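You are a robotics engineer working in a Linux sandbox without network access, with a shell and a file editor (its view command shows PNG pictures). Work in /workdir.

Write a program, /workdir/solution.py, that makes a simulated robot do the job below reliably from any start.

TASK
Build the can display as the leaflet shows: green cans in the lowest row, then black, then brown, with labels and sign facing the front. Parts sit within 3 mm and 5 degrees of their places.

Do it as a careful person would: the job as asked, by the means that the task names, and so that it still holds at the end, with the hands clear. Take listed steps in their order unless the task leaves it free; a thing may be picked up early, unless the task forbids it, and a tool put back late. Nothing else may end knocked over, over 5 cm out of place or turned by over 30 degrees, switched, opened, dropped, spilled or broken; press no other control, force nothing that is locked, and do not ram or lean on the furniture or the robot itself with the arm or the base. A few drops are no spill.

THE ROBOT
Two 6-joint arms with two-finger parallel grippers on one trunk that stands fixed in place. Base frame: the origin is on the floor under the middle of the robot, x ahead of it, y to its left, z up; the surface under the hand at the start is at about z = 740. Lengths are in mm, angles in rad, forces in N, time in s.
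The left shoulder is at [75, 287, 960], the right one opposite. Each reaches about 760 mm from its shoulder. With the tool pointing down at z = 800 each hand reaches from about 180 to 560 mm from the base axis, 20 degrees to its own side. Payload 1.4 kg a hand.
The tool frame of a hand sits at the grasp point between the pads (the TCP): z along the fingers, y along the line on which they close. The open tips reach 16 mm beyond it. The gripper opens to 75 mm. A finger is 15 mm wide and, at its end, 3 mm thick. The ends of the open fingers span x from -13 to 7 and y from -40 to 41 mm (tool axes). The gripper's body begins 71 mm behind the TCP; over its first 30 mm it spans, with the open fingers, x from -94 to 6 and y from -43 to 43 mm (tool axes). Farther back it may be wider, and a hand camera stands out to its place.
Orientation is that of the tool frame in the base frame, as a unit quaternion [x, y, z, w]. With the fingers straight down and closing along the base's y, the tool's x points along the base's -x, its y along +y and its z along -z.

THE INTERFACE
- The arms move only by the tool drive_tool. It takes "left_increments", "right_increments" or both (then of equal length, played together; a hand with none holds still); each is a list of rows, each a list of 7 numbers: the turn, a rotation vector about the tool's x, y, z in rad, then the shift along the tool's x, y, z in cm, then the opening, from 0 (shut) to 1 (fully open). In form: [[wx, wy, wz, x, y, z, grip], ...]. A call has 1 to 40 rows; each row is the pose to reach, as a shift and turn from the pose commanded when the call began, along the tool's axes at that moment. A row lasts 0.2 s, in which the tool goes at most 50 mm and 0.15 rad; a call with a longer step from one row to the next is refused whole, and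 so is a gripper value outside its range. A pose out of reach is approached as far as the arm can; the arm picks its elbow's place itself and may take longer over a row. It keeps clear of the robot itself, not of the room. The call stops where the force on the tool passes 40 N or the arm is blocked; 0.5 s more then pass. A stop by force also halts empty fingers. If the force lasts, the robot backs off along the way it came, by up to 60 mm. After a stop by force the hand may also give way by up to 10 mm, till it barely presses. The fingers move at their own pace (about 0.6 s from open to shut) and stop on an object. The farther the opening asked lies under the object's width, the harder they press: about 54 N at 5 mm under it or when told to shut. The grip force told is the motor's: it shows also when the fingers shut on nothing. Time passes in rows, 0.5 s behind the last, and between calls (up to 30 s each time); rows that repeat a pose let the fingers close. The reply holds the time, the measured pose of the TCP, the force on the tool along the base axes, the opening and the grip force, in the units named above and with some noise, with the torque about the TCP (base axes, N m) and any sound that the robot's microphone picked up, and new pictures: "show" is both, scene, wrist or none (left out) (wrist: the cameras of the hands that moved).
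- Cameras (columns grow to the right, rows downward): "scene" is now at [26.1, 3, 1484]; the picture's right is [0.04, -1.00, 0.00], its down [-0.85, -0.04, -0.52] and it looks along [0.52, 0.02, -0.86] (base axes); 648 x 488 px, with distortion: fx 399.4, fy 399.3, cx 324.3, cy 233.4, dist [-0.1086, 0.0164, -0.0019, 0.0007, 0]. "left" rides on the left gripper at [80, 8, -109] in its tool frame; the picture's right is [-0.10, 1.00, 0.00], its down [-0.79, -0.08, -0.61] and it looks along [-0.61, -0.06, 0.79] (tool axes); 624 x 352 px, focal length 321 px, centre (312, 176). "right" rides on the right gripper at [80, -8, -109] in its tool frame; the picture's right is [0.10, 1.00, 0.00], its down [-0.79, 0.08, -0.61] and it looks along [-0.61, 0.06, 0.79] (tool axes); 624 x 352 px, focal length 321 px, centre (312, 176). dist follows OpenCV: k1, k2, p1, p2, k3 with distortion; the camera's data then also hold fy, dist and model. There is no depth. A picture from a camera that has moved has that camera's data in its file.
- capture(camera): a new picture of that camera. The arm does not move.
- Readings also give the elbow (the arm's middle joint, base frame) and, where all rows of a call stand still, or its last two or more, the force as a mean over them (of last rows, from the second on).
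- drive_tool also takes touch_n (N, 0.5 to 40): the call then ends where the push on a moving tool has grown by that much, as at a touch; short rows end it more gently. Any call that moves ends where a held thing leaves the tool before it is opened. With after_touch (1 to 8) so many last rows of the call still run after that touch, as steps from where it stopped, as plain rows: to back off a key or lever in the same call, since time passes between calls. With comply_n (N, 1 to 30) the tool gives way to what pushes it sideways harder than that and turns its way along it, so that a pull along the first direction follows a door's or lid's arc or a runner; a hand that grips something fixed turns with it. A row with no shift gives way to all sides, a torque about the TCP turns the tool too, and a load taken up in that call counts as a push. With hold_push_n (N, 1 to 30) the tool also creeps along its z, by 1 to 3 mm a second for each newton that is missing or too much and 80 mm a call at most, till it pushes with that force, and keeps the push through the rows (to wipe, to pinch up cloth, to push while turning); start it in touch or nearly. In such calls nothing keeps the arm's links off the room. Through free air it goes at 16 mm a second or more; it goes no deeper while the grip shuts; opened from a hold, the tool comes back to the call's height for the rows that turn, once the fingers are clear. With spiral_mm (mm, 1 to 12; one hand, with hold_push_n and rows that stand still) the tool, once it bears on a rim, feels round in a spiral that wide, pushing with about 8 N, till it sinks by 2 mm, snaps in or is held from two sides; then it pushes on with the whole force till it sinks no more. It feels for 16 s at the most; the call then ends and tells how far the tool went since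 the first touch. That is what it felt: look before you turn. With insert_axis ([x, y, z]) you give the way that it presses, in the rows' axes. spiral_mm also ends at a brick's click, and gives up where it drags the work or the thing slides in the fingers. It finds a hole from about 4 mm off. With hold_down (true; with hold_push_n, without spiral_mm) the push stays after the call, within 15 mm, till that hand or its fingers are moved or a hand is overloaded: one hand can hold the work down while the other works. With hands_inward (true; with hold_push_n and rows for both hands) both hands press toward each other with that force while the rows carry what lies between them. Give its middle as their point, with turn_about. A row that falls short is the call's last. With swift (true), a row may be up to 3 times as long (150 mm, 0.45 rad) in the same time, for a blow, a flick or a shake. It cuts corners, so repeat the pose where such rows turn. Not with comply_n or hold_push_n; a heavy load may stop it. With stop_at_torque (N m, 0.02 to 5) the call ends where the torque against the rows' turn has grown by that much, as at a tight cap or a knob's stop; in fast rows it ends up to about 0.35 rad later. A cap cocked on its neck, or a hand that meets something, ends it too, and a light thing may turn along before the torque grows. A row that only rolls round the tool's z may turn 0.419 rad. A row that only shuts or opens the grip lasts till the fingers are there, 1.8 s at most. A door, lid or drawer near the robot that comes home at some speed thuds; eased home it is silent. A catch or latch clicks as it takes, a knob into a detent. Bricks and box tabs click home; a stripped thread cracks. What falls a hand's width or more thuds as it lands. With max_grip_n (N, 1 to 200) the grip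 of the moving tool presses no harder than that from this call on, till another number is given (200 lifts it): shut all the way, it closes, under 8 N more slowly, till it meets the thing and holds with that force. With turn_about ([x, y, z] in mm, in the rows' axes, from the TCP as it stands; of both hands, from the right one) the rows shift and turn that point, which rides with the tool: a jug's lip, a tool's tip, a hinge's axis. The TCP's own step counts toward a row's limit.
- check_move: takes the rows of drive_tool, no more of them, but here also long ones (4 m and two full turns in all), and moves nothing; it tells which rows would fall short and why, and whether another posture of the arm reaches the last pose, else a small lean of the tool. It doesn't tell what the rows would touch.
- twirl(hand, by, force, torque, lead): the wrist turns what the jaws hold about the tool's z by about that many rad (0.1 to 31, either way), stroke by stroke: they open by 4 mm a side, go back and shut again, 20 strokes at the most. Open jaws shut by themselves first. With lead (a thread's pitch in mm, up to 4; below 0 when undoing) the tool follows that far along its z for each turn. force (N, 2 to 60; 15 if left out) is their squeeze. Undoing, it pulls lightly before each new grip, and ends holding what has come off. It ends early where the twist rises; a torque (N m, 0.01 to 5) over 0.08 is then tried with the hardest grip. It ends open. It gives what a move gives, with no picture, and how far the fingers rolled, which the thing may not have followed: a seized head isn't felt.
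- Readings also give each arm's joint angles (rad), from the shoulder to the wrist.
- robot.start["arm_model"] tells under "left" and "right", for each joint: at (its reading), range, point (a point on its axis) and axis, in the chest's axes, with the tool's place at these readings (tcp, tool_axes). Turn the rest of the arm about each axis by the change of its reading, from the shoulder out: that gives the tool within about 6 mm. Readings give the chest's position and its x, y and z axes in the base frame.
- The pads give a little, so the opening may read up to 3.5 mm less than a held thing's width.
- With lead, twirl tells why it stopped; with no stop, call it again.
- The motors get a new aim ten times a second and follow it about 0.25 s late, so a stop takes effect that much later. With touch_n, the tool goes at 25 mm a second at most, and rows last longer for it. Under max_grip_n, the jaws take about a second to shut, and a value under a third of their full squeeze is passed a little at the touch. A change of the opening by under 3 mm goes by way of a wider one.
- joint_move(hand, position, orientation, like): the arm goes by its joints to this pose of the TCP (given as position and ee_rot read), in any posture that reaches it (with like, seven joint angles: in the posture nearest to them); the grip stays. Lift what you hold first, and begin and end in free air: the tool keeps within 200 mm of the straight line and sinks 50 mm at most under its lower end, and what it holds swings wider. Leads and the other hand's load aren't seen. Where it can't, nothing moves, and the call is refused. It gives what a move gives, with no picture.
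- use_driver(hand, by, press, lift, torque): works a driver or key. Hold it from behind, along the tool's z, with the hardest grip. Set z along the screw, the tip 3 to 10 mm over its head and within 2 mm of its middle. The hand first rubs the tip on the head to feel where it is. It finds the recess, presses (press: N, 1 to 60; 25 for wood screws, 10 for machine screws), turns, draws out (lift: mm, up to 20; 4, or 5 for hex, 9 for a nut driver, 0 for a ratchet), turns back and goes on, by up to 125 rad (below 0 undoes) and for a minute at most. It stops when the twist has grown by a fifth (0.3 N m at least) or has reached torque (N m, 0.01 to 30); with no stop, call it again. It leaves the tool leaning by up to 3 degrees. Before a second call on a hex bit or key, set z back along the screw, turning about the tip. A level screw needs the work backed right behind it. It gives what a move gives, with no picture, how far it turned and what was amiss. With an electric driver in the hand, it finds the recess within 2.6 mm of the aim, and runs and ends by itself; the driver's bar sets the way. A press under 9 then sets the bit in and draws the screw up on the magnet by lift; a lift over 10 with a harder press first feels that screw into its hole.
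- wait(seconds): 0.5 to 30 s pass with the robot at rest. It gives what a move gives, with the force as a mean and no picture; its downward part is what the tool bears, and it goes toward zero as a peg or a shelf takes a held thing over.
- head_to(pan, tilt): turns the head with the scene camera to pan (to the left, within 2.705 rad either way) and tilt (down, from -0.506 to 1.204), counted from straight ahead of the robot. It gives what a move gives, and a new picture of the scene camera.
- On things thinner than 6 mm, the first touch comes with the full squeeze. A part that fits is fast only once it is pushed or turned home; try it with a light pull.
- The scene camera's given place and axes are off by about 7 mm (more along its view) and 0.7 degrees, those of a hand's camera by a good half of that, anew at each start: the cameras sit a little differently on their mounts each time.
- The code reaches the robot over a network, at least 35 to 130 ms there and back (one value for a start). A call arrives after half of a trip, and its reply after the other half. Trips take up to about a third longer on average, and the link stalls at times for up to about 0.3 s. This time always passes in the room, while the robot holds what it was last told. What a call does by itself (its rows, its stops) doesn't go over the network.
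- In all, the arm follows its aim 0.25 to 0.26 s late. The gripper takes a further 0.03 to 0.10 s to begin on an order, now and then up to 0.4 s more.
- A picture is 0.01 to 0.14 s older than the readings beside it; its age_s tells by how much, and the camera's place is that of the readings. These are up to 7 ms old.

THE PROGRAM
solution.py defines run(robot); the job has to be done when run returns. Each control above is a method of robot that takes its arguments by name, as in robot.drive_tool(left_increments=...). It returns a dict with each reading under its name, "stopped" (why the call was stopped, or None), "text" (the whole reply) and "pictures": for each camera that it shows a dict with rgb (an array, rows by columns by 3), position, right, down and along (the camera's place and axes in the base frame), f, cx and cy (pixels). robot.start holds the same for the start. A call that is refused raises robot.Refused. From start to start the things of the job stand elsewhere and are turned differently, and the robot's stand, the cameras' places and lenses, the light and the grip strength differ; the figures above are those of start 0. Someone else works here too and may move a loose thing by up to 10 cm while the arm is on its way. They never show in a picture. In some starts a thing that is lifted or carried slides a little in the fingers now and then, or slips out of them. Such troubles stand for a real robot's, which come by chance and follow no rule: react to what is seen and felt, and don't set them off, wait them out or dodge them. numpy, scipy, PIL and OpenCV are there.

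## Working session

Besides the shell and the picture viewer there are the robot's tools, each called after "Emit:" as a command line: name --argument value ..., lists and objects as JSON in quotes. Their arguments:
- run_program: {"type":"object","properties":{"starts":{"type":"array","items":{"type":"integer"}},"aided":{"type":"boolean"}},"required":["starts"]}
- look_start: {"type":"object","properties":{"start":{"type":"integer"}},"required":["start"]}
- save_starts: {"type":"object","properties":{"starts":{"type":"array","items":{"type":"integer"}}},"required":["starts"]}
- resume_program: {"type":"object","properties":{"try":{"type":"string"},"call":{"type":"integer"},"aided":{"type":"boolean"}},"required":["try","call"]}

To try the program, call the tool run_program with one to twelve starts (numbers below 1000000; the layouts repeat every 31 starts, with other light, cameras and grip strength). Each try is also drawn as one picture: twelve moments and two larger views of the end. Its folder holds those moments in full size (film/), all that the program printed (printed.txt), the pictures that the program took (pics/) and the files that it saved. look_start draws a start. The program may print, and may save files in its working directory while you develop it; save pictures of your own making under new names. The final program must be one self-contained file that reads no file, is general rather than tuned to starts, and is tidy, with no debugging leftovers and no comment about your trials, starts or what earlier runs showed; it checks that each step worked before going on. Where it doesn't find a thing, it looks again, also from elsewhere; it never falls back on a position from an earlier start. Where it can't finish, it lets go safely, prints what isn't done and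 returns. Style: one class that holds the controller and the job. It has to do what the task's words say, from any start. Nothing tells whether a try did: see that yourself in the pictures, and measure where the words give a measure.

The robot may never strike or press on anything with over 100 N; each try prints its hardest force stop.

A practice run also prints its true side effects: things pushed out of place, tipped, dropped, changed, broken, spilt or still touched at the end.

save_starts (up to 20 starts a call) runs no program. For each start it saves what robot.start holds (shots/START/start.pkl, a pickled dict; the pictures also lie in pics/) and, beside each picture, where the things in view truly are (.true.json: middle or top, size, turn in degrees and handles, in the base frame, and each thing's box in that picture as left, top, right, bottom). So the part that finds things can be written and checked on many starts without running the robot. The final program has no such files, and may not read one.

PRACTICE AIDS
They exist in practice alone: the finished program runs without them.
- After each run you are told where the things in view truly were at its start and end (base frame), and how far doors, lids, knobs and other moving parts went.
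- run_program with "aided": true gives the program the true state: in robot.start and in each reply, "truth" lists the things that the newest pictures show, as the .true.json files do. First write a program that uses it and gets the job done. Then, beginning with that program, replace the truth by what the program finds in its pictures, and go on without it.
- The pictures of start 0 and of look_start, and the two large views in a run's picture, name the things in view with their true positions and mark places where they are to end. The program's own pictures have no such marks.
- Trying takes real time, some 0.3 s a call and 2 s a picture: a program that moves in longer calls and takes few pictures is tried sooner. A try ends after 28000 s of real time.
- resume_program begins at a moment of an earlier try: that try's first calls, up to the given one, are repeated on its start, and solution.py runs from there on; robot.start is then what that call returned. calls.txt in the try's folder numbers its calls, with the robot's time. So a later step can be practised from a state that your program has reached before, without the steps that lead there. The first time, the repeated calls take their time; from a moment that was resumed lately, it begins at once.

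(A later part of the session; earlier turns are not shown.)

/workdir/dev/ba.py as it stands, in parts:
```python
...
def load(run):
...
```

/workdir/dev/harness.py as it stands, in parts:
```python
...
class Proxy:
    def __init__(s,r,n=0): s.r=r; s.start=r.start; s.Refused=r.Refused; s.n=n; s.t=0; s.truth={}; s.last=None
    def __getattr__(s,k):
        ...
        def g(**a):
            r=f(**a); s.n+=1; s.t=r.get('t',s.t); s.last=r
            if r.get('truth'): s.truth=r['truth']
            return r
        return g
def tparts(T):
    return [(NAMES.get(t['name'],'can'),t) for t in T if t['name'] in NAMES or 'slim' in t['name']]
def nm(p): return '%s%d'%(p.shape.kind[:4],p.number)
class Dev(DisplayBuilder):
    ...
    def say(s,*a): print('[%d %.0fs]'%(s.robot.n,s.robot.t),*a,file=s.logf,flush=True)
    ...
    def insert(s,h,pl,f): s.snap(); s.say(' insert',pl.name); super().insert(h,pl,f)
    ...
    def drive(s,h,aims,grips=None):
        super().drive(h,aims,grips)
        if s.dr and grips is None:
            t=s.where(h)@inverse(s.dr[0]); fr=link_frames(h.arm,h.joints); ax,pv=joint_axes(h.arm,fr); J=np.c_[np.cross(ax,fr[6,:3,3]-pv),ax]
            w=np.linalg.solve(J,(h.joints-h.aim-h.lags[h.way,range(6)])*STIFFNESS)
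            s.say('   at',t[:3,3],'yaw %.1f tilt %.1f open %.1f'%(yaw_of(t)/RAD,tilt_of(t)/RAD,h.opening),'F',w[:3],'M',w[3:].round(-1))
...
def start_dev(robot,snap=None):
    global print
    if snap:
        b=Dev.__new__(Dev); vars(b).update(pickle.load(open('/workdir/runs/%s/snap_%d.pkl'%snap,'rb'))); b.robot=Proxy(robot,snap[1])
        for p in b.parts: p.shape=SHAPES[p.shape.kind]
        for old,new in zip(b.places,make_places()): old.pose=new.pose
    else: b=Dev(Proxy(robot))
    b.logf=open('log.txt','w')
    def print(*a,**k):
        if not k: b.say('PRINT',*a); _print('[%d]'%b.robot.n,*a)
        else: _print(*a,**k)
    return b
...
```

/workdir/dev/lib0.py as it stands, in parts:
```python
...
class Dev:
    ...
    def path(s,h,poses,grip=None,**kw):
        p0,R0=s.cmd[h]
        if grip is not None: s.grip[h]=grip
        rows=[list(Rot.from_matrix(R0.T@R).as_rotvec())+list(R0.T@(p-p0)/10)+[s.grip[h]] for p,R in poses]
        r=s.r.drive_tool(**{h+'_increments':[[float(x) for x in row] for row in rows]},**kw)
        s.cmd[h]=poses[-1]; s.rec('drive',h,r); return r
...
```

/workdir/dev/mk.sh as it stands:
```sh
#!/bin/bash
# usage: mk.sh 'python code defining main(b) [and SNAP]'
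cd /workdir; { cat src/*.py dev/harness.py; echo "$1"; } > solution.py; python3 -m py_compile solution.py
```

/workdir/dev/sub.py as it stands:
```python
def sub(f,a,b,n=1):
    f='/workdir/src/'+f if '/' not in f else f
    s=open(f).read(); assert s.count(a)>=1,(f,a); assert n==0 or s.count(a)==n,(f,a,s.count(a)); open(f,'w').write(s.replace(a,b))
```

View /workdir/dev/a.png

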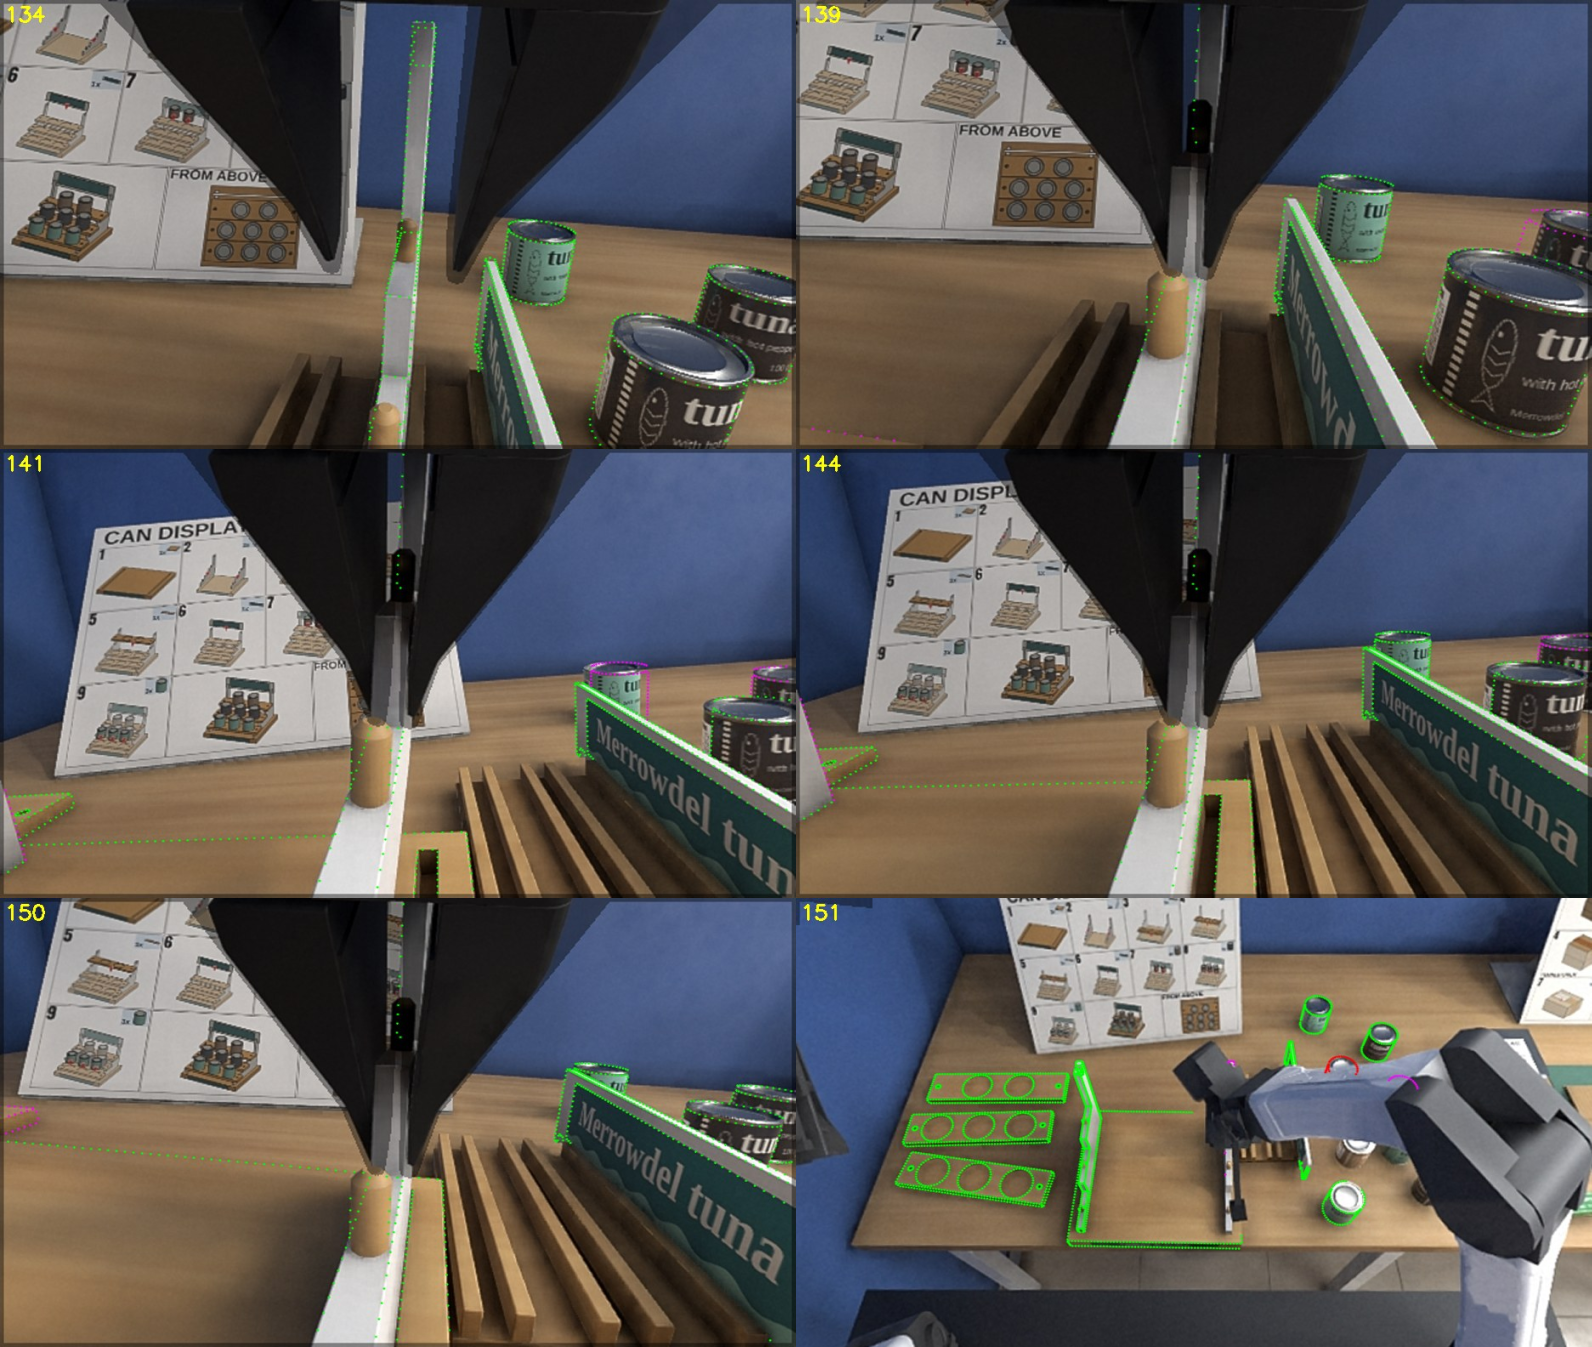

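```bash
cd /workdir && cat > dev/tr.py <<'E'
import sys,glob,pickle
# tr.py run name-substring lo hi : truth over looks
d='/workdir/runs/'+sys.argv[1]; last=None
for n in sorted(int(f.split('_')[-1][:-4]) for f in glob.glob(d+'/look_*.pkl')):
    if not int(sys.argv[3])<=n<=int(sys.argv[4]): continue
    T=pickle.load(open(d+'/look_%d.pkl'%n,'rb'))[3]
    s=[(t['centre'],t['yaw'],t['tilt'],t['foot_top_z']) for t in T if any(k in t['name'] for k in sys.argv[2].split(','))]
    if s!=last and s: print(n,*s); last=s
E
python3 dev/tr.py 017_start4 rest,side,sign 125 142; python3 dev/tr.py 017_start1 rest,side,sign 28 48;  python3 dev/tr.py 017_start7 rest,side,sign 41 60; python3 dev/tr.py 017_start4 rest,side,sign 79 101; python3 -c "
import pickle
print([t for t in pickle.load(open('runs/017_start4/look_141.pkl','rb'))[3] if 'rest' in t['name']])"
```

```text
125 ([375.0, 190.0, 838.0], -1.0, 0, [751.0, 926.0]) ([496.0, -135.0, 835.0], 1.0, 0, [748.0, 923.0]) ([497.0, -180.0, 778.0], -179.0, 0, [748.0, 808.0]) ([496.0, -135.0, 750.0], -89.0, 0, [740.0, 760.0])
127 ([375.0, 190.0, 838.0], -1.0, 0, [751.0, 926.0]) ([496.0, -135.0, 835.0], 1.0, 0, [748.0, 923.0]) ([497.0, -180.0, 778.0], -179.0, 0, [748.0, 808.0])
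134 ([375.0, 190.0, 838.0], -1.0, 0, [751.0, 926.0]) ([496.0, -135.0, 835.0], 1.0, 0, [748.0, 923.0]) ([497.0, -180.0, 778.0], -179.0, 0, [748.0, 808.0]) ([496.0, -135.0, 750.0], -89.0, 0, [740.0, 760.0])
139 ([375.0, 190.0, 838.0], -1.0, 0, [751.0, 926.0]) ([492.0, -131.0, 843.0], 2.0, 2, [752.0, 933.0]) ([497.0, -174.0, 778.0], -179.0, 0, [748.0, 808.0]) ([496.0, -129.0, 750.0], -89.0, 0, [740.0, 760.0])
141 ([375.0, 190.0, 838.0], -1.0, 0, [751.0, 926.0]) ([376.0, -43.0, 883.0], -1.0, 10, [786.0, 980.0]) ([495.0, -166.0, 778.0], -179.0, 0, [748.0, 808.0]) ([494.0, -121.0, 750.0], -89.0, 0, [740.0, 760.0])
29 ([523.0, -192.0, 835.0], 2.0, 0, [748.0, 923.0]) ([525.0, -237.0, 835.0], 2.0, 0, [748.0, 923.0]) ([527.0, -282.0, 778.0], -178.0, 0, [748.0, 808.0]) ([525.0, -237.0, 750.0], -88.0, 0, [740.0, 760.0])
39 ([522.0, -192.0, 845.0], 2.0, 1, [756.0, 935.0]) ([525.0, -237.0, 835.0], 2.0, 0, [748.0, 923.0]) ([527.0, -282.0, 778.0], -178.0, 0, [748.0, 808.0]) ([525.0, -237.0, 750.0], -88.0, 0, [740.0, 760.0])
41 ([382.0, 105.0, 882.0], 1.0, 9, [788.0, 976.0]) ([523.0, -230.0, 835.0], 4.0, 0, [748.0, 923.0]) ([526.0, -271.0, 778.0], -176.0, 7, [748.0, 808.0]) ([523.0, -229.0, 750.0], -86.0, 0, [740.0, 760.0])
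42 ([383.0, 105.0, 882.0], 0.0, 9, [788.0, 976.0]) ([523.0, -230.0, 835.0], 4.0, 0, [748.0, 923.0]) ([526.0, -271.0, 778.0], -176.0, 7, [748.0, 808.0]) ([523.0, -229.0, 750.0], -86.0, 0, [740.0, 760.0])
44 ([383.0, 106.0, 872.0], 0.0, 9, [778.0, 965.0]) ([523.0, -230.0, 835.0], 4.0, 0, [748.0, 923.0]) ([526.0, -271.0, 778.0], -176.0, 7, [748.0, 808.0]) ([523.0, -229.0, 750.0], -86.0, 0, [740.0, 760.0])
47 ([380.0, 117.0, 853.0], 0.0, 1, [765.0, 942.0]) ([523.0, -230.0, 835.0], 4.0, 0, [748.0, 923.0]) ([526.0, -271.0, 778.0], -176.0, 7, [748.0, 808.0]) ([523.0, -229.0, 750.0], -86.0, 0, [740.0, 760.0])
48 ([380.0, 117.0, 854.0], 0.0, 1, [765.0, 942.0]) ([523.0, -230.0, 835.0], 4.0, 0, [748.0, 923.0]) ([526.0, -271.0, 778.0], -176.0, 7, [748.0, 808.0]) ([523.0, -229.0, 750.0], -86.0, 0, [740.0, 760.0])
41 ([362.0, -184.0, 835.0], 4.0, 0, [748.0, 923.0]) ([365.0, -229.0, 835.0], 4.0, 0, [748.0, 923.0]) ([368.0, -274.0, 778.0], -176.0, 0, [748.0, 808.0])
46 ([362.0, -184.0, 835.0], 4.0, 0, [748.0, 923.0]) ([365.0, -229.0, 835.0], 4.0, 0, [748.0, 923.0]) ([368.0, -274.0, 778.0], -176.0, 0, [748.0, 808.0]) ([365.0, -229.0, 750.0], -86.0, 0, [740.0, 760.0])
56 ([365.0, -182.0, 858.0], 4.0, 1, [770.0, 947.0]) ([365.0, -229.0, 835.0], 4.0, 0, [748.0, 923.0]) ([368.0, -274.0, 778.0], -176.0, 0, [748.0, 808.0]) ([365.0, -229.0, 750.0], -86.0, 0, [740.0, 760.0])
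58 ([342.0, 109.0, 884.0], 1.0, 8, [789.0, 978.0]) ([365.0, -229.0, 835.0], 4.0, 0, [748.0, 923.0]) ([368.0, -274.0, 778.0], -176.0, 0, [748.0, 808.0])
59 ([342.0, 108.0, 884.0], 1.0, 8, [789.0, 978.0]) ([365.0, -229.0, 835.0], 4.0, 0, [748.0, 923.0]) ([368.0, -274.0, 778.0], -176.0, 0, [748.0, 808.0]) ([365.0, -229.0, 750.0], -86.0, 0, [740.0, 760.0])
79 ([495.0, -90.0, 835.0], 1.0, 0, [748.0, 923.0]) ([496.0, -135.0, 835.0], 1.0, 0, [748.0, 923.0]) ([497.0, -180.0, 778.0], -179.0, 0, [748.0, 808.0])
82 ([495.0, -90.0, 835.0], 1.0, 0, [748.0, 923.0]) ([496.0, -135.0, 835.0], 1.0, 0, [748.0, 923.0]) ([497.0, -180.0, 778.0], -179.0, 0, [748.0, 808.0]) ([496.0, -135.0, 750.0], -89.0, 0, [740.0, 760.0])
98 ([496.0, -90.0, 854.0], 1.0, 0, [766.0, 942.0]) ([496.0, -135.0, 835.0], 1.0, 0, [748.0, 923.0]) ([497.0, -180.0, 778.0], -179.0, 0, [748.0, 808.0]) ([496.0, -135.0, 750.0], -89.0, 0, [740.0, 760.0])
100 ([375.0, 182.0, 886.0], 0.0, 9, [790.0, 981.0]) ([496.0, -135.0, 835.0], 1.0, 0, [748.0, 923.0]) ([497.0, -180.0, 778.0], -179.0, 0, [748.0, 808.0]) ([496.0, -135.0, 750.0], -89.0, 0, [740.0, 760.0])
101 ([376.0, 181.0, 886.0], -1.0, 9, [790.0, 982.0]) ([496.0, -135.0, 835.0], 1.0, 0, [748.0, 923.0]) ([497.0, -180.0, 778.0], -179.0, 0, [748.0, 808.0]) ([496.0, -135.0, 750.0], -89.0, 0, [740.0, 760.0])
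[{'name': 'panel rest', 'centre': [494.0, -121.0, 750.0], 'size': [120.0, 180.0, 20.0], 'yaw': -89.0, 'tilt': 0, 'foot_top_z': [740.0, 760.0]}]
```

```bash
cd /workdir && sed -n '/surveyed/,$p' runs/017_start6/log.txt | grep -v '^ \|^Trace\|^Runtime' | cut -c1-200
```

```text
[26 56s] surveyed 15 room 206 515 base0:0.19 sign6:0.47 can7:0.18 can8:0.46 can9:0.46 can10:0.85 can11:0.59 can12:0.31 can13:0.32 can14:0.29 black green green black brown brown black green
[26 56s] STEP set_base
[27 56s]   look scene 15 seen;
[27 56s]  reach right base0 est [379.8  55.3 739.9] yaw -84.9 tilt 0.0 TRUE [378.0, 50.0, 752.0] -85.0 0 z[740.0, 765.0] grasp 73 [127.5   0.   28.4] tilt 40
[31 69s]   look right 5 seen;
[33 70s]   settle 1 3.3 [ 0.8  0.6 -0.6] [0.  0.1 0.7]
[34 70s]   look right 5 seen;
[39 75s]   settle 4 2.6 [-0.7 -1.6 -0. ] [ 0.3  0.  -0.2]
[42 79s]   shut 15.1 off [-1.6 -0.5 -0.6] [ 0.  -0.1 -0.1]
[42 79s]  drag 5 [360.  33.] -90
[43 80s]    at [346.9  36.6 726.9] yaw -79.3 tilt 5.6 open 15.3 F [28.  14.9 -5.1] M [-3440.  6020.   180.]
[44 80s]   look right 4 seen;
[44 80s]       base0 est [363.1  51.4 741.7] yaw -82.8 tilt 0.1 TRUE [366.0, 40.0, 752.0] -86.0 0 z[740.0, 765.0]
[45 82s]    at [361.4  65.5 751.3] yaw -80.3 tilt 2.1 open 15.3 F [ 57.2  44.  -12.3] M [-8070. 12350. -1830.]
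[46 82s]   look right 3 seen; sign6*0.46/0.03/2
[46 82s]       base0 est [360.1  48.6 741. ] yaw -83.5 tilt 0.5 TRUE [365.0, 39.0, 752.0] -86.0 0 z[740.0, 765.0]
[47 83s]    at [357.6  51.2 742.3] yaw -81.2 tilt 1.8 open 15.3 F [ 83.1  62.7 -15.5] M [-12190.  18290.  -2980.]
[48 83s]   look right 5 seen;
[48 83s]       base0 est [359.5  47.8 741.3] yaw -83.4 tilt 0.7 TRUE [365.0, 39.0, 752.0] -86.0 0 z[740.0, 765.0]
[50 87s]    at [277.1  82.5 761.6] yaw -52.3 tilt 26.9 open 23.4 F [162.9 154.7 -18. ] M [-37560.  42010.   2830.]
[51 87s]   look right 0 seen; base0*0.11/0.01/14 long2*0.17/0.02/0 long1*0.23/0.04/7 shor3*0.30/0.10/1
[51 87s]  dragged base0 est [359.5  47.8 740. ] yaw -83.4 tilt 0.0 TRUE [327.0, 95.0, 754.0] -80.0 1 z[740.0, 768.0]
[52 87s]   look scene 3 seen; long2*0.39/0.01/2 base0*0.30/1.00/5 side4*0.49/0.12/5 can14*0.21/1.00/1 can13*0.13/0.01/3
[53 94s] PRINT Setback: the right arm stopped: stopped in row 7 (right hand): the held thing left the tool; the commanded pose is now the measured one
[54 94s]   look scene 3 seen; base0*0.14/0.00/2 long1*0.08/0.01/3 side4*0.37/0.12/1 can14*0.14/1.00/2 can13*0.41/1.00/0 can12*0.29/1.00/0
[56 100s]   look scene 15 seen;
[56 100s]  shunt long1 [262.6 390.1] 82
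[56 100s]  reach left long1 est [272.1 392.4 740. ] yaw 85.2 tilt 0.0 TRUE [272.0, 389.0, 746.0] 85.0 0 z[740.0, 752.0] grasp 2 [ 0.  0. 18.] tilt 0
[58 108s]   look left 2 seen;
[61 111s]   settle 2 7.4 [-0.6 -0.   0.6] [-0.1  0.1 -0.8]
[62 111s]   look left 2 seen;
[65 116s]   shut 60.1 off [-1.3  1.3  0.7] [-0.2 -0.1  0.6]
[67 117s]   look left 2 seen; long1:0.81/1.00/2
[69 118s]   look left 2 seen; long1:0.83/1.00/0
[73 123s]   look left 2 seen;
[73 123s]  let go long1 est [263.  390.7 741.2] yaw 82.1 tilt 0.3 TRUE [263.0, 388.0, 746.0] 82.0 0 z[740.0, 752.0]
[73 123s]  reach right base0 est [300.5 120.6 740. ] yaw -67.8 tilt 0.0 TRUE [299.0, 117.0, 752.0] -68.0 0 z[740.0, 765.0] grasp 73 [127.5   0.   28.4] tilt 40
[76 130s]   look right 4 seen;
[81 135s]   settle 4 7.2 [-1.9  2.  -0.1] [-0.4 -0.2  0. ]
[82 135s]   look right 4 seen;
[86 139s]   settle 3 4.3 [-1.3 -0.5  0.6] [ 0.1 -0.2  0.2]
[89 142s]   shut 15.1 off [-1.5 -1.7  0.5] [ 0.4 -0.1 -0.3]
[89 142s]  drag 16 [360.  30.] -90
[90 144s]    at [336.8  85.8 738.2] yaw -71.7 tilt 2.7 open 15.1 F [-6.1  3.6  1.9] M [  50. -440.  -90.]
[91 144s]   look right 4 seen;
[91 144s]       base0 est [330.9  89.3 739.8] yaw -70.8 tilt 1.3 TRUE [329.0, 85.0, 753.0] -71.0 1 z[738.0, 767.0]
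[92 145s]    at [346.3  68.4 738.4] yaw -69.6 tilt 1.5 open 15.1 F [-7.5  4.9  0.2] M [  -0. -910. -190.]
[93 145s]   look right 3 seen;
[93 145s]       base0 est [346.5  68.5 739.5] yaw -69.7 tilt 0.9 TRUE [347.0, 59.0, 752.0] -70.0 0 z[740.0, 765.0]
[94 147s]    at [363.6  44.3 739.8] yaw -68.9 tilt 1.3 open 15.1 F [-8.8  5.8  0. ] M [ -130. -1170.  -340.]
[95 147s]   look right 4 seen;
[95 147s]       base0 est [364.8  40.9 740.1] yaw -68.9 tilt 0.3 TRUE [363.0, 35.0, 752.0] -69.0 0 z[740.0, 765.0]
[96 149s]    at [355.2  44.5 741.5] yaw -77.7 tilt 0.7 open 15.1 F [-2.7 -1.2  1. ] M [ 140. -620.  550.]
[97 149s]   look right 4 seen;
[97 149s]       base0 est [357.4  42.4 741.3] yaw -76.8 tilt 0.8 TRUE [355.0, 38.0, 752.0] -77.0 0 z[740.0, 765.0]
[98 150s]    at [354.2  50.9 743. ] yaw -89.7 tilt 1.4 open 15.6 F [-3.8 -0.2  1.7] M [  50. -710.  560.]
[99 150s]   look right 5 seen;
[99 150s]       base0 est [351.1  48.3 739.8] yaw -87.2 tilt 0.2 TRUE [348.0, 44.0, 752.0] -88.0 0 z[740.0, 765.0]
[100 152s]    at [347.4  39.3 738.6] yaw -90.0 tilt 1.7 open 15.1 F [-6.7 10.8  4.4] M [-830. -710. -440.]
[101 152s]   look right 5 seen;
[101 152s]       base0 est [351.5  39.2 739.4] yaw -90.1 tilt 0.6 TRUE [348.0, 34.0, 752.0] -90.0 0 z[740.0, 765.0]
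[102 153s]    at [350.1  30.6 738.5] yaw -90.5 tilt 1.6 open 15.1 F [-7.1 10.7  7.3] M [-890. -390. -640.]
[103 153s]   look right 5 seen;
[103 153s]       base0 est [355.3  29.  739.1] yaw -90.6 tilt 1.2 TRUE [350.0, 24.0, 753.0] -90.0 0 z[740.0, 765.0]
[105 157s]    at [353.4  30.1 789.6] yaw -90.5 tilt 1.0 open 22.1 F [-4.5 -4.8  1.5] M [ 990. -980.  500.]
[106 157s]   look right 8 seen;
[106 157s]  dragged base0 est [351.4  28.3 740. ] yaw -90.1 tilt 0.0 TRUE [350.0, 24.0, 752.0] -90.0 0 z[740.0, 765.0]
[106 157s] Traceback (most recent call last):
```

```bash
cd /workdir && cat > dev/jj.py <<'E'
exec(open('/workdir/dev/h.py').read())
import zlib
d='/workdir/runs/'+sys.argv[1]
np.set_printoptions(precision=3,suppress=True,linewidth=200)
for n in sorted(int(f.split('_')[-1][:-4]) for f in glob.glob(d+'/look_*.pkl')):
    if not int(sys.argv[3])<=n<=int(sys.argv[4]): continue
    S=pickle.loads(zlib.decompress(pickle.load(open(d+'/look_%d.pkl'%n,'rb'))[0])); h=S[sys.argv[2]]
    print(n,h.joints,h.joints-h.aim,h.opening)
print(h.arm.limits.T)
E
cat dev/h.py | head -12; python3 dev/jj.py 017_start6 right 31 52; sed -n 38,54p runs/017_start6/calls.txt | cut -c1-200
```

```text
import glob,pickle,sys,time,cv2,numpy as np
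exec(''.join(open(f).read() for f in sorted(glob.glob('/workdir/src/*.py'))))
np.set_printoptions(precision=2,suppress=True,linewidth=200)
NAMES={'display base':'base','stepped side':'side','three-well shelf':'long row','two-well shelf':'short row','header sign':'sign'}
def truth_parts(T):
    return [(NAMES.get(t['name'],'can'),flat(*t['centre'][:2],t['yaw']*RAD,t['foot_top_z'][0]),t['name']) for t in T if t['name'] in NAMES or 'slim' in t['name']]
def compare(b,T):
    o=[]
    for p in b.parts:
        w=b.where(p); c=[t for k,t,n in truth_parts(T) if k==p.shape.kind]
        t=min(c,key=lambda t:norm(t[:3,3]-w[:3,3])); o.append('%s%d(%.0f,%.0f,%.0f)'%(p.shape.kind[:2],p.number,*(w-t)[:2,3],0 if p.shape.round else wrap(yaw_of(w)-yaw_of(t),np.pi)/RAD))
    return ' '.join(o)
31 [ 0.707  0.33   2.299 -0.059  1.906  0.541] [-0.007 -0.019 -0.007  0.028 -0.027 -0.021] 21.1
34 [ 0.707  0.33   2.285 -0.061  1.897  0.508] [-0.009 -0.016  0.017 -0.019  0.018  0.014] 21.1
44 [ 0.679  0.471  2.309 -0.185  1.878  0.469] [-0.022  0.042 -0.08   0.047 -0.155 -0.253] 15.3
46 [ 0.679  0.469  2.311 -0.18   1.878  0.468] [ 0.008  0.07  -0.183 -0.069 -0.295 -0.102] 15.3
48 [ 0.679  0.469  2.311 -0.18   1.878  0.468] [-0.02   0.095 -0.256 -0.007 -0.362 -0.204] 15.3
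51 [0.733 0.714 1.672 0.604 1.559 0.115] [ 0.037  0.29  -0.302  0.263 -0.268 -0.174] 23.4
52 [0.733 0.714 1.672 0.604 1.559 0.115] [ 0.037  0.29  -0.302  0.263 -0.268 -0.174] 23.4
[[-2.583 -1.536  0.36  -1.536  0.035 -2.059]
 [ 3.019  2.059  3.054  1.536  3.107  2.059]]
38 74.3 s drive_tool
39 75.1 s drive_tool
40 75.9 s drive_tool
41 77.3 s drive_tool
42 78.6 s drive_tool
43 80.2 s drive_tool
44 80.3 s capture
45 81.7 s drive_tool
46 81.8 s capture
47 83.0 s drive_tool
48 83.1 s capture
49 85.2 s drive_tool
50 87.1 s drive_tool
51 87.2 s capture
52 88.5 s capture
53 93.8 s drive_tool
54 93.9 s capture
```

```bash
cd /workdir && dev/mk.sh "SNAP=('017_start6',42)
def main(b):
    h=b.right; t=h.command
    print(t[:3,3])
    for d in ((-5,0,0),(-10,-5,0),(-20,-10,0),(-40,-10,0),(0,-20,0),(-20,-10,20)):
        s=offset(t,shift(*d)@t)
        r=b.robot.check_move(right_increments=[[float(v) for v in (*s[3:],*s[:3]/10,0)]]); print(d,r['text'])
    s=offset(t,shift(-20,-10,0)@t)
    r=b.robot.drive_tool(right_increments=[[float(v) for v in (*s[3:]*k,*s[:3]/10*k,0)] for k in (.3,.6,1,1)]); print(r['text']); print(r.keys())
" && echo ok
```

```text
ok
```

Emit:
resume_program --try "017_start6" --call 42 --aided true

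```text
start 6: the program ran to its end; ended at 80 s after 7 calls; force stops 0; side effects: cd base is still touched; picture: runs/018_start6/film.png
truly, at the start (base frame, mm): display base middle [378.0, 50.0, 752.0], turned -85.0 degrees; stepped side middle [435.0, -140.0, 835.0], turned 0.0 degrees; stepped side middle [435.0, -185.0, 835.0], turned 0.0 degrees; three-well shelf middle [299.0, 351.0, 746.0], turned 95.0 degrees; slim sweet corn tuna can middle [305.0, -305.0, 768.0], turned -125.0 degrees; slim sweet corn tuna can middle [390.0, -424.0, 768.0], turned -83.0 degrees; slim sweet corn tuna can middle [657.0, -297.0, 768.0], turned -25.0 degrees; three-well shelf middle [452.0, 340.0, 746.0], turned -91.0 degrees; slim hot pepper tuna can middle [305.0, -401.0, 768.0], turned -56.0 degrees; slim hot pepper tuna can middle [487.0, -309.0, 768.0], turned -15.0 degrees; slim hot pepper tuna can middle [654.0, -382.0, 768.0], turned -110.0 degrees; two-well shelf middle [650.0, 352.0, 746.0], turned -86.0 degrees; slim sweet pepper tuna can middle [388.0, -305.0, 768.0], turned -45.0 degrees; slim sweet pepper tuna can middle [512.0, -387.0, 768.0], turned -126.0 degrees; header sign middle [435.0, -230.0, 778.0], turned -180.0 degrees; tuna fillet tin middle [290.0, -530.0, 753.0], turned -87.0 degrees
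truly, at the end (base frame, mm): display base middle [378.0, 50.0, 752.0], turned -85.0 degrees; stepped side middle [435.0, -140.0, 835.0], turned 0.0 degrees; stepped side middle [435.0, -185.0, 835.0], turned 0.0 degrees; three-well shelf middle [299.0, 351.0, 746.0], turned 95.0 degrees; slim sweet corn tuna can middle [305.0, -305.0, 768.0], turned -125.0 degrees; slim sweet corn tuna can middle [657.0, -297.0, 768.0], turned -25.0 degrees; three-well shelf middle [452.0, 340.0, 746.0], turned -91.0 degrees; slim hot pepper tuna can middle [305.0, -401.0, 768.0], turned -56.0 degrees; slim hot pepper tuna can middle [487.0, -309.0, 768.0], turned -15.0 degrees; slim hot pepper tuna can middle [654.0, -382.0, 768.0], turned -110.0 degrees; two-well shelf middle [650.0, 352.0, 746.0], turned -86.0 degrees; slim sweet pepper tuna can middle [388.0, -305.0, 768.0], turned -45.0 degrees; slim sweet pepper tuna can middle [512.0, -387.0, 768.0], turned -126.0 degrees; header sign middle [435.0, -230.0, 778.0], turned -180.0 degrees; panel rest middle [435.0, -185.0, 750.0], turned -90.0 degrees; can display leaflet middle [720.0, -16.0, 873.0], turned -85.0 degrees
[42] [396.9 -75.9 763.9]
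[43] (-5, 0, 0) every row is in reach
[44] (-10, -5, 0) every row is in reach
[45] (-20, -10, 0) every row is in reach
[46] (-40, -10, 0) every row is in reach
[47] (0, -20, 0) every row is in reach
[48] (-20, -10, 20) every row is in reach
[49] t: 80.3
left_position: [228.9, 358.0, 1088.6]
left_ee_rot: [-0.228, 0.925, 0.091, 0.29]
left_contact_force: [-0.7, 1.9, -2.0]
left_moment: [-0.01, -0.05, -0.09]
left_grip_width: 74.9
left_gripper_force: 0.1
left_joint angles: [-0.201, -0.616, 0.0, 1.859, 1.311, 1.768, 0.222]
left_elbow: [-69.9, 274.1, 1176.0]
right_position: [388.2, -77.4, 765.7]
right_ee_rot: [-0.034, 0.937, 0.049, 0.344]
right_contact_force: [5.5, 5.4, 0.1]
right_moment: [-0.59, 0.3, -0.41]
right_grip_width: 15.1
right_gripper_force: 53.1
right_joint angles: [0.677, 0.499, 0.0, 2.313, -0.314, 1.89, 0.497]
right_elbow: [174.2, -208.2, 1191.9]
right joints allow a turn about the tool's z of: [1.571, -2.618]
chest position: [0.1, 0.1, 960.0]
chest axes: [[1.0, 0.0, -0.0001], [0.0, 1.0, -0.0001], [0.0001, 0.0001, 1.0]]
head pan, tilt: [0.002, 1.018]
[49] dict_keys(['stopped', 'text', 't', 'left_position', 'left_ee_rot', 'left_contact_force', 'left_moment', 'left_grip_width', 'left_gripper_force', 'left_joint angles', 'left_elbow', 'right_position', 'right_ee_rot', 'right_contact_force', 'right_moment', 'right_grip_width', 'right_gripper_force', 'right_joint angles', 'right_elbow', "right joints allow a turn about the tool's z of", 'chest position', 'chest axes', 'head pan, tilt', 'truth', 'pictures'])
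calls 49 t 80.3 placed 0
```

```bash
cd /workdir && python3 - <<'E'
import sys; sys.path.insert(0,'dev')
from sub import sub
sub('dev/harness.py',"""            if r.get('truth'): s.truth=r['truth']
""","""            if r.get('truth'): s.truth=r['truth']
            odd=[l for l in r['text'].split('\\n') if not l.startswith(('t:','left','right','chest','head pan','truth')) and l.strip()]
            if odd and k!='capture' and hasattr(s,'say'): s.say('TEXT',' | '.join(odd)[:400])
""")
sub('dev/harness.py',"    b.logf=open('log.txt','w')\n","    b.logf=open('log.txt','w'); b.robot.say=b.say\n")
sub('dev/harness.py',"s.truth={}; s.last=None","s.truth={}; s.last=None; s.say=lambda *a:0")
E
dev/mk.sh "SNAP=('017_start6',42)
def main(b):
    h=b.right
    for m in (24,14,7,2):
        w=b.base_ways(m)[0]
        if w: break
    d=b.drive
    def drive(h,aims,grips=None):
        d(h,aims,grips); b.say(np.round(h.joints,3).tolist(),np.round(h.aim,3).tolist(),h.command[:3,3],b.robot.last['right_contact_force'],b.robot.last['right_moment'])
    b.drive=drive
    b.drag(h,73,w[0])
" && echo ok
```

```text
ok
```

Emit:
resume_program --try "017_start6" --call 42 --aided true

```text
start 6: the program crashed; ended at 79 s after 0 calls; force stops 0; side effects: cd base is still touched; picture: runs/019_start6/film.png
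truly, at the start (base frame, mm): display base middle [378.0, 50.0, 752.0], turned -85.0 degrees; stepped side middle [435.0, -140.0, 835.0], turned 0.0 degrees; stepped side middle [435.0, -185.0, 835.0], turned 0.0 degrees; three-well shelf middle [299.0, 351.0, 746.0], turned 95.0 degrees; slim sweet corn tuna can middle [305.0, -305.0, 768.0], turned -125.0 degrees; slim sweet corn tuna can middle [390.0, -424.0, 768.0], turned -83.0 degrees; slim sweet corn tuna can middle [657.0, -297.0, 768.0], turned -25.0 degrees; three-well shelf middle [452.0, 340.0, 746.0], turned -91.0 degrees; slim hot pepper tuna can middle [305.0, -401.0, 768.0], turned -56.0 degrees; slim hot pepper tuna can middle [487.0, -309.0, 768.0], turned -15.0 degrees; slim hot pepper tuna can middle [654.0, -382.0, 768.0], turned -110.0 degrees; two-well shelf middle [650.0, 352.0, 746.0], turned -86.0 degrees; slim sweet pepper tuna can middle [388.0, -305.0, 768.0], turned -45.0 degrees; slim sweet pepper tuna can middle [512.0, -387.0, 768.0], turned -126.0 degrees; header sign middle [435.0, -230.0, 778.0], turned -180.0 degrees; tuna fillet tin middle [290.0, -530.0, 753.0], turned -87.0 degrees
truly, at the end (base frame, mm): display base middle [378.0, 50.0, 752.0], turned -85.0 degrees; stepped side middle [435.0, -140.0, 835.0], turned 0.0 degrees; stepped side middle [435.0, -185.0, 835.0], turned 0.0 degrees; three-well shelf middle [299.0, 351.0, 746.0], turned 95.0 degrees; slim sweet corn tuna can middle [305.0, -305.0, 768.0], turned -125.0 degrees; slim sweet corn tuna can middle [657.0, -297.0, 768.0], turned -25.0 degrees; three-well shelf middle [452.0, 340.0, 746.0], turned -91.0 degrees; slim hot pepper tuna can middle [305.0, -401.0, 768.0], turned -56.0 degrees; slim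 hot pepper tuna can middle [654.0, -382.0, 768.0], turned -110.0 degrees; two-well shelf middle [650.0, 352.0, 746.0], turned -86.0 degrees; slim sweet pepper tuna can middle [388.0, -305.0, 768.0], turned -45.0 degrees; header sign middle [435.0, -230.0, 778.0], turned -180.0 degrees; panel rest middle [435.0, -185.0, 750.0], turned -90.0 degrees; can display leaflet middle [720.0, -16.0, 873.0], turned -85.0 degrees
^^^^^^^^
  File "solution.py", line 2092, in drag
    s.snap(); s.say(' drag',len(way),way[-1][:2,3],'%.0f'%(yaw_of(way[-1])/RAD)); s.dr=(s.relation(s.base,h)[0],way); super().drag(h,g,way); s.dr=None; s.say(' dragged',s.tell(s.base))
    ~~~~~~^^
  File "solution.py", line 2043, in snap
    d={k:v for k,v in vars(s).items() if k not in('robot','logf','fits')}; pickle.dump(d,open('snap_%d.pkl'%s.robot.n,'wb'))
                                                                           ~~~~~~~~~~~^^^^^^^^^^^^^^^^^^^^^^^^^^^^^^^^^^^^^^
AttributeError: Can't get local object 'main.<locals>.drive'

Traceback (most recent call last):
  File "solution.py", line 2119, in run
    b.snap(); _print('calls',b.robot.n,'t',b.robot.t,'placed',sum(p.part is not None for p in b.places))
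    ~~~~~~^^
  File "solution.py", line 2043, in snap
    d={k:v for k,v in vars(s).items() if k not in('robot','logf','fits')}; pickle.dump(d,open('snap_%d.pkl'%s.robot.n,'wb'))
                                                                           ~~~~~~~~~~~^^^^^^^^^^^^^^^^^^^^^^^^^^^^^^^^^^^^^^
AttributeError: Can't get local object 'main.<locals>.drive'
```

```bash
cd /workdir && cat runs/019_start6/log.txt | cut -c1-330
```

```text
[42 0s] Traceback (most recent call last):
  File "solution.py", line 2117, in run
    try: main(b)
         ~~~~^^^
  File "solution.py", line 2130, in main
    b.drag(h,73,w[0])
    ~~~~~~^^^^^^^^^^^
  File "solution.py", line 2092, in drag
    s.snap(); s.say(' drag',len(way),way[-1][:2,3],'%.0f'%(yaw_of(way[-1])/RAD)); s.dr=(s.relation(s.base,h)[0],way); super().drag(h,g,way); s.dr=None; s.say(' dragged',s.tell(s.base))
    ~~~~~~^^
  File "solution.py", line 2043, in snap
    d={k:v for k,v in vars(s).items() if k not in('robot','logf','fits')}; pickle.dump(d,open('snap_%d.pkl'%s.robot.n,'wb'))
                                                                           ~~~~~~~~~~~^^^^^^^^^^^^^^^^^^^^^^^^^^^^^^^^^^^^^^
AttributeError: Can't get local object 'main.<locals>.drive'
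```

```bash
cd /workdir && python3 - <<'E'
import sys; sys.path.insert(0,'dev')
from sub import sub
sub('dev/harness.py',"""        super().drive(h,aims,grips)
        if s.dr and grips is None:""","""        super().drive(h,aims,grips)
        if globals().get('VERB'): s.say('    J',np.round(h.joints,3).tolist(),'aim',np.round(h.aim,3).tolist(),h.command[:3,3],s.robot.last[h.name+'_contact_force'],s.robot.last[h.name+'_moment'])
        if s.dr and grips is None:""")
E
dev/mk.sh "SNAP=('017_start6',42)
VERB=1
def main(b):
    h=b.right
    for m in (24,14,7,2):
        w=b.base_ways(m)[0]
        if w: break
    b.drag(h,73,w[0])
" && echo ok
```

```text
ok
```

Emit:
resume_program --try "017_start6" --call 42 --aided true

```text
start 6: the program ran to its end; ended at 88 s after 9 calls; force stops 0; side effects: cd base is still touched; picture: runs/020_start6/film.png
truly, at the start (base frame, mm): display base middle [378.0, 50.0, 752.0], turned -85.0 degrees; stepped side middle [435.0, -140.0, 835.0], turned 0.0 degrees; stepped side middle [435.0, -185.0, 835.0], turned 0.0 degrees; three-well shelf middle [299.0, 351.0, 746.0], turned 95.0 degrees; slim sweet corn tuna can middle [305.0, -305.0, 768.0], turned -125.0 degrees; slim sweet corn tuna can middle [390.0, -424.0, 768.0], turned -83.0 degrees; slim sweet corn tuna can middle [657.0, -297.0, 768.0], turned -25.0 degrees; three-well shelf middle [452.0, 340.0, 746.0], turned -91.0 degrees; slim hot pepper tuna can middle [305.0, -401.0, 768.0], turned -56.0 degrees; slim hot pepper tuna can middle [487.0, -309.0, 768.0], turned -15.0 degrees; slim hot pepper tuna can middle [654.0, -382.0, 768.0], turned -110.0 degrees; two-well shelf middle [650.0, 352.0, 746.0], turned -86.0 degrees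; slim sweet pepper tuna can middle [388.0, -305.0, 768.0], turned -45.0 degrees; slim sweet pepper tuna can middle [512.0, -387.0, 768.0], turned -126.0 degrees; header sign middle [435.0, -230.0, 778.0], turned -180.0 degrees; tuna fillet tin middle [290.0, -530.0, 753.0], turned -87.0 degrees
truly, at the end (base frame, mm): display base middle [343.0, 87.0, 752.0], turned -81.0 degrees; stepped side middle [435.0, -140.0, 835.0], turned 0.0 degrees; stepped side middle [435.0, -185.0, 835.0], turned 0.0 degrees; three-well shelf middle [299.0, 351.0, 746.0], turned 95.0 degrees; slim sweet corn tuna can middle [305.0, -305.0, 768.0], turned -125.0 degrees; slim sweet corn tuna can middle [657.0, -297.0, 768.0], turned -25.0 degrees; three-well shelf middle [445.0, 367.0, 746.0], turned -94.0 degrees; two-well shelf middle [650.0, 352.0, 746.0], turned -86.0 degrees; header sign middle [435.0, -230.0, 778.0], turned -180.0 degrees; panel rest middle [435.0, -185.0, 750.0], turned -90.0 degrees; can display leaflet middle [720.0, -16.0, 873.0], turned -85.0 degrees
calls 51 t 87.9 placed 0
```

```bash
cd /workdir && cat runs/020_start6/log.txt | cut -c1-330
```

```text
[42 0s]  drag 5 [360.  33.] -90
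[43 81s]     J [0.679, 0.471, 2.311, -0.187, 1.878, 0.469] aim [0.701, 0.429, 2.389, -0.232, 2.033, 0.722] [ 366.9 -104.1  769. ] [7.9, 5.4, 0.1] [0.25, -0.15, -1.0]
[43 81s]    at [346.6  36.4 726.6] yaw -79.3 tilt 5.6 open 15.3 F [27.5 14.3 -5.3] M [-3320.  5860.   220.]
[44 81s]   look right 5 seen;
[44 81s]       base0 est [368.1  46.6 740.5] yaw -85.6 tilt 0.3 TRUE [366.0, 40.0, 752.0] -86.0 0 z[740.0, 765.0]
[45 82s]     J [0.679, 0.468, 2.311, -0.18, 1.876, 0.468] aim [0.67, 0.401, 2.492, -0.111, 2.138, 0.574] [ 327.7 -176.3  754.7] [9.8, 5.0, 0.6] [0.33, -0.05, -1.0]
[45 82s]    at [368.1  54.2 745.7] yaw -83.0 tilt 0.9 open 15.3 F [ 56.1  43.7 -11.4] M [-8150. 12090. -1860.]
[46 82s]   look right 5 seen;
[46 82s]       base0 est [366.5  45.2 739.8] yaw -86.0 tilt 0.7 TRUE [365.0, 39.0, 752.0] -86.0 0 z[740.0, 765.0]
[47 83s]     J [0.679, 0.468, 2.311, -0.18, 1.876, 0.468] aim [0.698, 0.375, 2.568, -0.182, 2.186, 0.636] [ 318.2 -181.   755.3] [9.6, 5.5, 0.0] [0.38, -0.06, -1.03]
[47 83s]    at [363.   45.1 738.5] yaw -84.0 tilt 2.3 open 15.3 F [ 82.3  63.8 -14.5] M [-12510.  18210.  -3320.]
[48 83s]   look right 5 seen;
[48 83s]       base0 est [367.   44.8 740.4] yaw -85.7 tilt 0.7 TRUE [365.0, 39.0, 752.0] -86.0 0 z[740.0, 765.0]
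[49 86s]     J [0.688, 0.553, 2.061, 0.166, 1.822, 0.283] aim [0.679, 0.468, 2.311, -0.18, 1.876, 0.468] [368.7 -90.8 763.2] [-1.6, -13.7, 20.2] [0.1, -0.45, -0.34]
[50 88s]     J [0.738, 0.7, 1.686, 0.642, 1.573, 0.098] aim [0.697, 0.421, 1.987, 0.327, 1.84, 0.308] [380.9 -72.3 824.3] [-1.4, -5.5, 0.5] [0.09, -0.1, -0.11]
[50 88s]    at [270.   70.6 755.1] yaw -53.9 tilt 29.6 open 21.3 F [158.4 153.5 -14.6] M [-37430.  41170.   2080.]
[51 88s]   look right 1 seen; base0*0.08/0.01/5 long2*0.04/1.00/0
[51 88s]  dragged base0 est [367.   44.8 740. ] yaw -85.7 tilt 0.0 TRUE [343.0, 87.0, 752.0] -81.0 0 z[740.0, 765.0]
```

```bash
cd /workdir && python3 - <<'E'
import sys; sys.path.insert(0,'dev')
from sub import sub
sub('dev/harness.py',"('t:','left','right','chest','head pan','truth')","('t:','left_','right_','chest','head pan','truth','left joints allow','right joints allow')")
E
dev/mk.sh "SNAP=('017_start6',42)
VERB=1
def main(b):
    h=b.right
    A=np.array([0.701, 0.429, 2.389, -0.232, 2.033, 0.722])
    for k in (.3,.6,1,1.5):
        t=shift(*h.arm.root)@link_frames(h.arm,h.aim+(A-h.aim)*k)[6]; s=offset(h.command,t)
        r=b.robot.check_move(right_increments=[[float(v) for v in (*s[3:],*s[:3]/10,0)]]); print(k,t[:3,3],r['text'])
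    b.drive(h,[h.aim+(A-h.aim)*k for k in (.3,.6,1)]); print(b.robot.last['text'])
" && echo ok
```

```text
ok
```

Emit:
resume_program --try "017_start6" --call 42 --aided true

```text
start 6: the program ran to its end; ended at 80 s after 5 calls; force stops 0; side effects: cd base is still touched; picture: runs/021_start6/film.png
truly, at the start (base frame, mm): display base middle [378.0, 50.0, 752.0], turned -85.0 degrees; stepped side middle [435.0, -140.0, 835.0], turned 0.0 degrees; stepped side middle [435.0, -185.0, 835.0], turned 0.0 degrees; three-well shelf middle [299.0, 351.0, 746.0], turned 95.0 degrees; slim sweet corn tuna can middle [305.0, -305.0, 768.0], turned -125.0 degrees; slim sweet corn tuna can middle [390.0, -424.0, 768.0], turned -83.0 degrees; slim sweet corn tuna can middle [657.0, -297.0, 768.0], turned -25.0 degrees; three-well shelf middle [452.0, 340.0, 746.0], turned -91.0 degrees; slim hot pepper tuna can middle [305.0, -401.0, 768.0], turned -56.0 degrees; slim hot pepper tuna can middle [487.0, -309.0, 768.0], turned -15.0 degrees; slim hot pepper tuna can middle [654.0, -382.0, 768.0], turned -110.0 degrees; two-well shelf middle [650.0, 352.0, 746.0], turned -86.0 degrees; slim sweet pepper tuna can middle [388.0, -305.0, 768.0], turned -45.0 degrees; slim sweet pepper tuna can middle [512.0, -387.0, 768.0], turned -126.0 degrees; header sign middle [435.0, -230.0, 778.0], turned -180.0 degrees; tuna fillet tin middle [290.0, -530.0, 753.0], turned -87.0 degrees
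truly, at the end (base frame, mm): display base middle [373.0, 39.0, 753.0], turned -91.0 degrees; stepped side middle [435.0, -140.0, 835.0], turned 0.0 degrees; stepped side middle [435.0, -185.0, 835.0], turned 0.0 degrees; three-well shelf middle [299.0, 351.0, 746.0], turned 95.0 degrees; slim sweet corn tuna can middle [305.0, -305.0, 768.0], turned -125.0 degrees; slim sweet corn tuna can middle [657.0, -297.0, 768.0], turned -25.0 degrees; three-well shelf middle [452.0, 340.0, 746.0], turned -91.0 degrees; slim hot pepper tuna can middle [305.0, -401.0, 768.0], turned -56.0 degrees; slim hot pepper tuna can middle [487.0, -309.0, 768.0], turned -15.0 degrees; slim hot pepper tuna can middle [654.0, -382.0, 768.0], turned -110.0 degrees; two-well shelf middle [650.0, 352.0, 746.0], turned -86.0 degrees; slim sweet pepper tuna can middle [388.0, -305.0, 768.0], turned -45.0 degrees; header sign middle [435.0, -230.0, 778.0], turned -180.0 degrees; panel rest middle [435.0, -185.0, 750.0], turned -90.0 degrees; can display leaflet middle [720.0, -16.0, 873.0], turned -85.0 degrees; tuna fillet tin middle [290.0, -530.0, 753.0], turned -87.0 degrees
[43] 0.3 [387.6 -84.  765.3] every row is in reach
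[44] 0.6 [378.5 -92.4 766.9] every row is in reach
[45] 1 [ 366.9 -104.   769.1] every row is in reach
[46] 1.5 [ 353.1 -119.3  772.2] every row is in reach
[47] t: 80.0
left_position: [228.9, 358.0, 1088.6]
left_ee_rot: [-0.228, 0.925, 0.091, 0.29]
left_contact_force: [-0.7, 2.0, -2.0]
left_moment: [-0.02, -0.05, -0.09]
left_grip_width: 74.9
left_gripper_force: 0.1
left_joint angles: [-0.201, -0.616, 0.0, 1.859, 1.311, 1.768, 0.222]
left_elbow: [-69.9, 274.1, 1176.0]
right_position: [371.0, -89.9, 765.6]
right_ee_rot: [0.024, 0.939, 0.027, 0.342]
right_contact_force: [4.2, 3.1, -3.0]
right_moment: [-0.29, -0.06, 0.71]
right_grip_width: 15.1
right_gripper_force: 53.1
right_joint angles: [0.703, 0.459, 0.0, 2.365, -0.272, 1.97, 0.632]
right_elbow: [165.2, -211.2, 1196.9]
right joints allow a turn about the tool's z of: [1.222, -2.967]
chest position: [-0.0, 0.1, 960.0]
chest axes: [[1.0, 0.0, -0.0001], [0.0, 1.0, -0.0001], [0.0001, 0.0001, 1.0]]
head pan, tilt: [0.002, 1.018]
calls 47 t 80.0 placed 0
```

```bash
cd /workdir && dev/mk.sh "SNAP=('017_start6',42)
VERB=1
def main(b):
    h=b.right
    for m in (24,14,7,2):
        w=b.base_ways(m)[0]
        if w: break
    d=Dev.drive
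    def drive(s,h,aims,grips=None):
        s.say(np.round(aims,3).tolist()); d(s,h,aims,grips)
        if s.robot.n>44: s.say(s.robot.last['text']); raise SystemExit
    Dev.drive=drive
    try: b.drag(h,73,w[0])
    except SystemExit: pass
" && echo ok
```

```text
ok
```

Emit:
resume_program --try "017_start6" --call 42 --aided true

```text
start 6: the program ran to its end; ended at 84 s after 4 calls; force stops 0; side effects: cd base is still touched; picture: runs/022_start6/film.png
truly, at the start (base frame, mm): display base middle [378.0, 50.0, 752.0], turned -85.0 degrees; stepped side middle [435.0, -140.0, 835.0], turned 0.0 degrees; stepped side middle [435.0, -185.0, 835.0], turned 0.0 degrees; three-well shelf middle [299.0, 351.0, 746.0], turned 95.0 degrees; slim sweet corn tuna can middle [305.0, -305.0, 768.0], turned -125.0 degrees; slim sweet corn tuna can middle [390.0, -424.0, 768.0], turned -83.0 degrees; slim sweet corn tuna can middle [657.0, -297.0, 768.0], turned -25.0 degrees; three-well shelf middle [452.0, 340.0, 746.0], turned -91.0 degrees; slim hot pepper tuna can middle [305.0, -401.0, 768.0], turned -56.0 degrees; slim hot pepper tuna can middle [487.0, -309.0, 768.0], turned -15.0 degrees; slim hot pepper tuna can middle [654.0, -382.0, 768.0], turned -110.0 degrees; two-well shelf middle [650.0, 352.0, 746.0], turned -86.0 degrees; slim sweet pepper tuna can middle [388.0, -305.0, 768.0], turned -45.0 degrees; slim sweet pepper tuna can middle [512.0, -387.0, 768.0], turned -126.0 degrees; header sign middle [435.0, -230.0, 778.0], turned -180.0 degrees; tuna fillet tin middle [290.0, -530.0, 753.0], turned -87.0 degrees
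truly, at the end (base frame, mm): display base middle [365.0, 41.0, 752.0], turned -86.0 degrees; stepped side middle [435.0, -140.0, 835.0], turned 0.0 degrees; stepped side middle [435.0, -185.0, 835.0], turned 0.0 degrees; three-well shelf middle [299.0, 351.0, 746.0], turned 95.0 degrees; slim sweet corn tuna can middle [305.0, -305.0, 768.0], turned -125.0 degrees; slim sweet corn tuna can middle [657.0, -297.0, 768.0], turned -25.0 degrees; three-well shelf middle [452.0, 340.0, 746.0], turned -91.0 degrees; slim hot pepper tuna can middle [654.0, -382.0, 768.0], turned -110.0 degrees; two-well shelf middle [650.0, 352.0, 746.0], turned -86.0 degrees; slim sweet pepper tuna can middle [388.0, -305.0, 768.0], turned -45.0 degrees; header sign middle [435.0, -230.0, 778.0], turned -180.0 degrees; panel rest middle [435.0, -185.0, 750.0], turned -90.0 degrees; can display leaflet middle [720.0, -16.0, 873.0], turned -85.0 degrees
calls 46 t 83.8 placed 0
```

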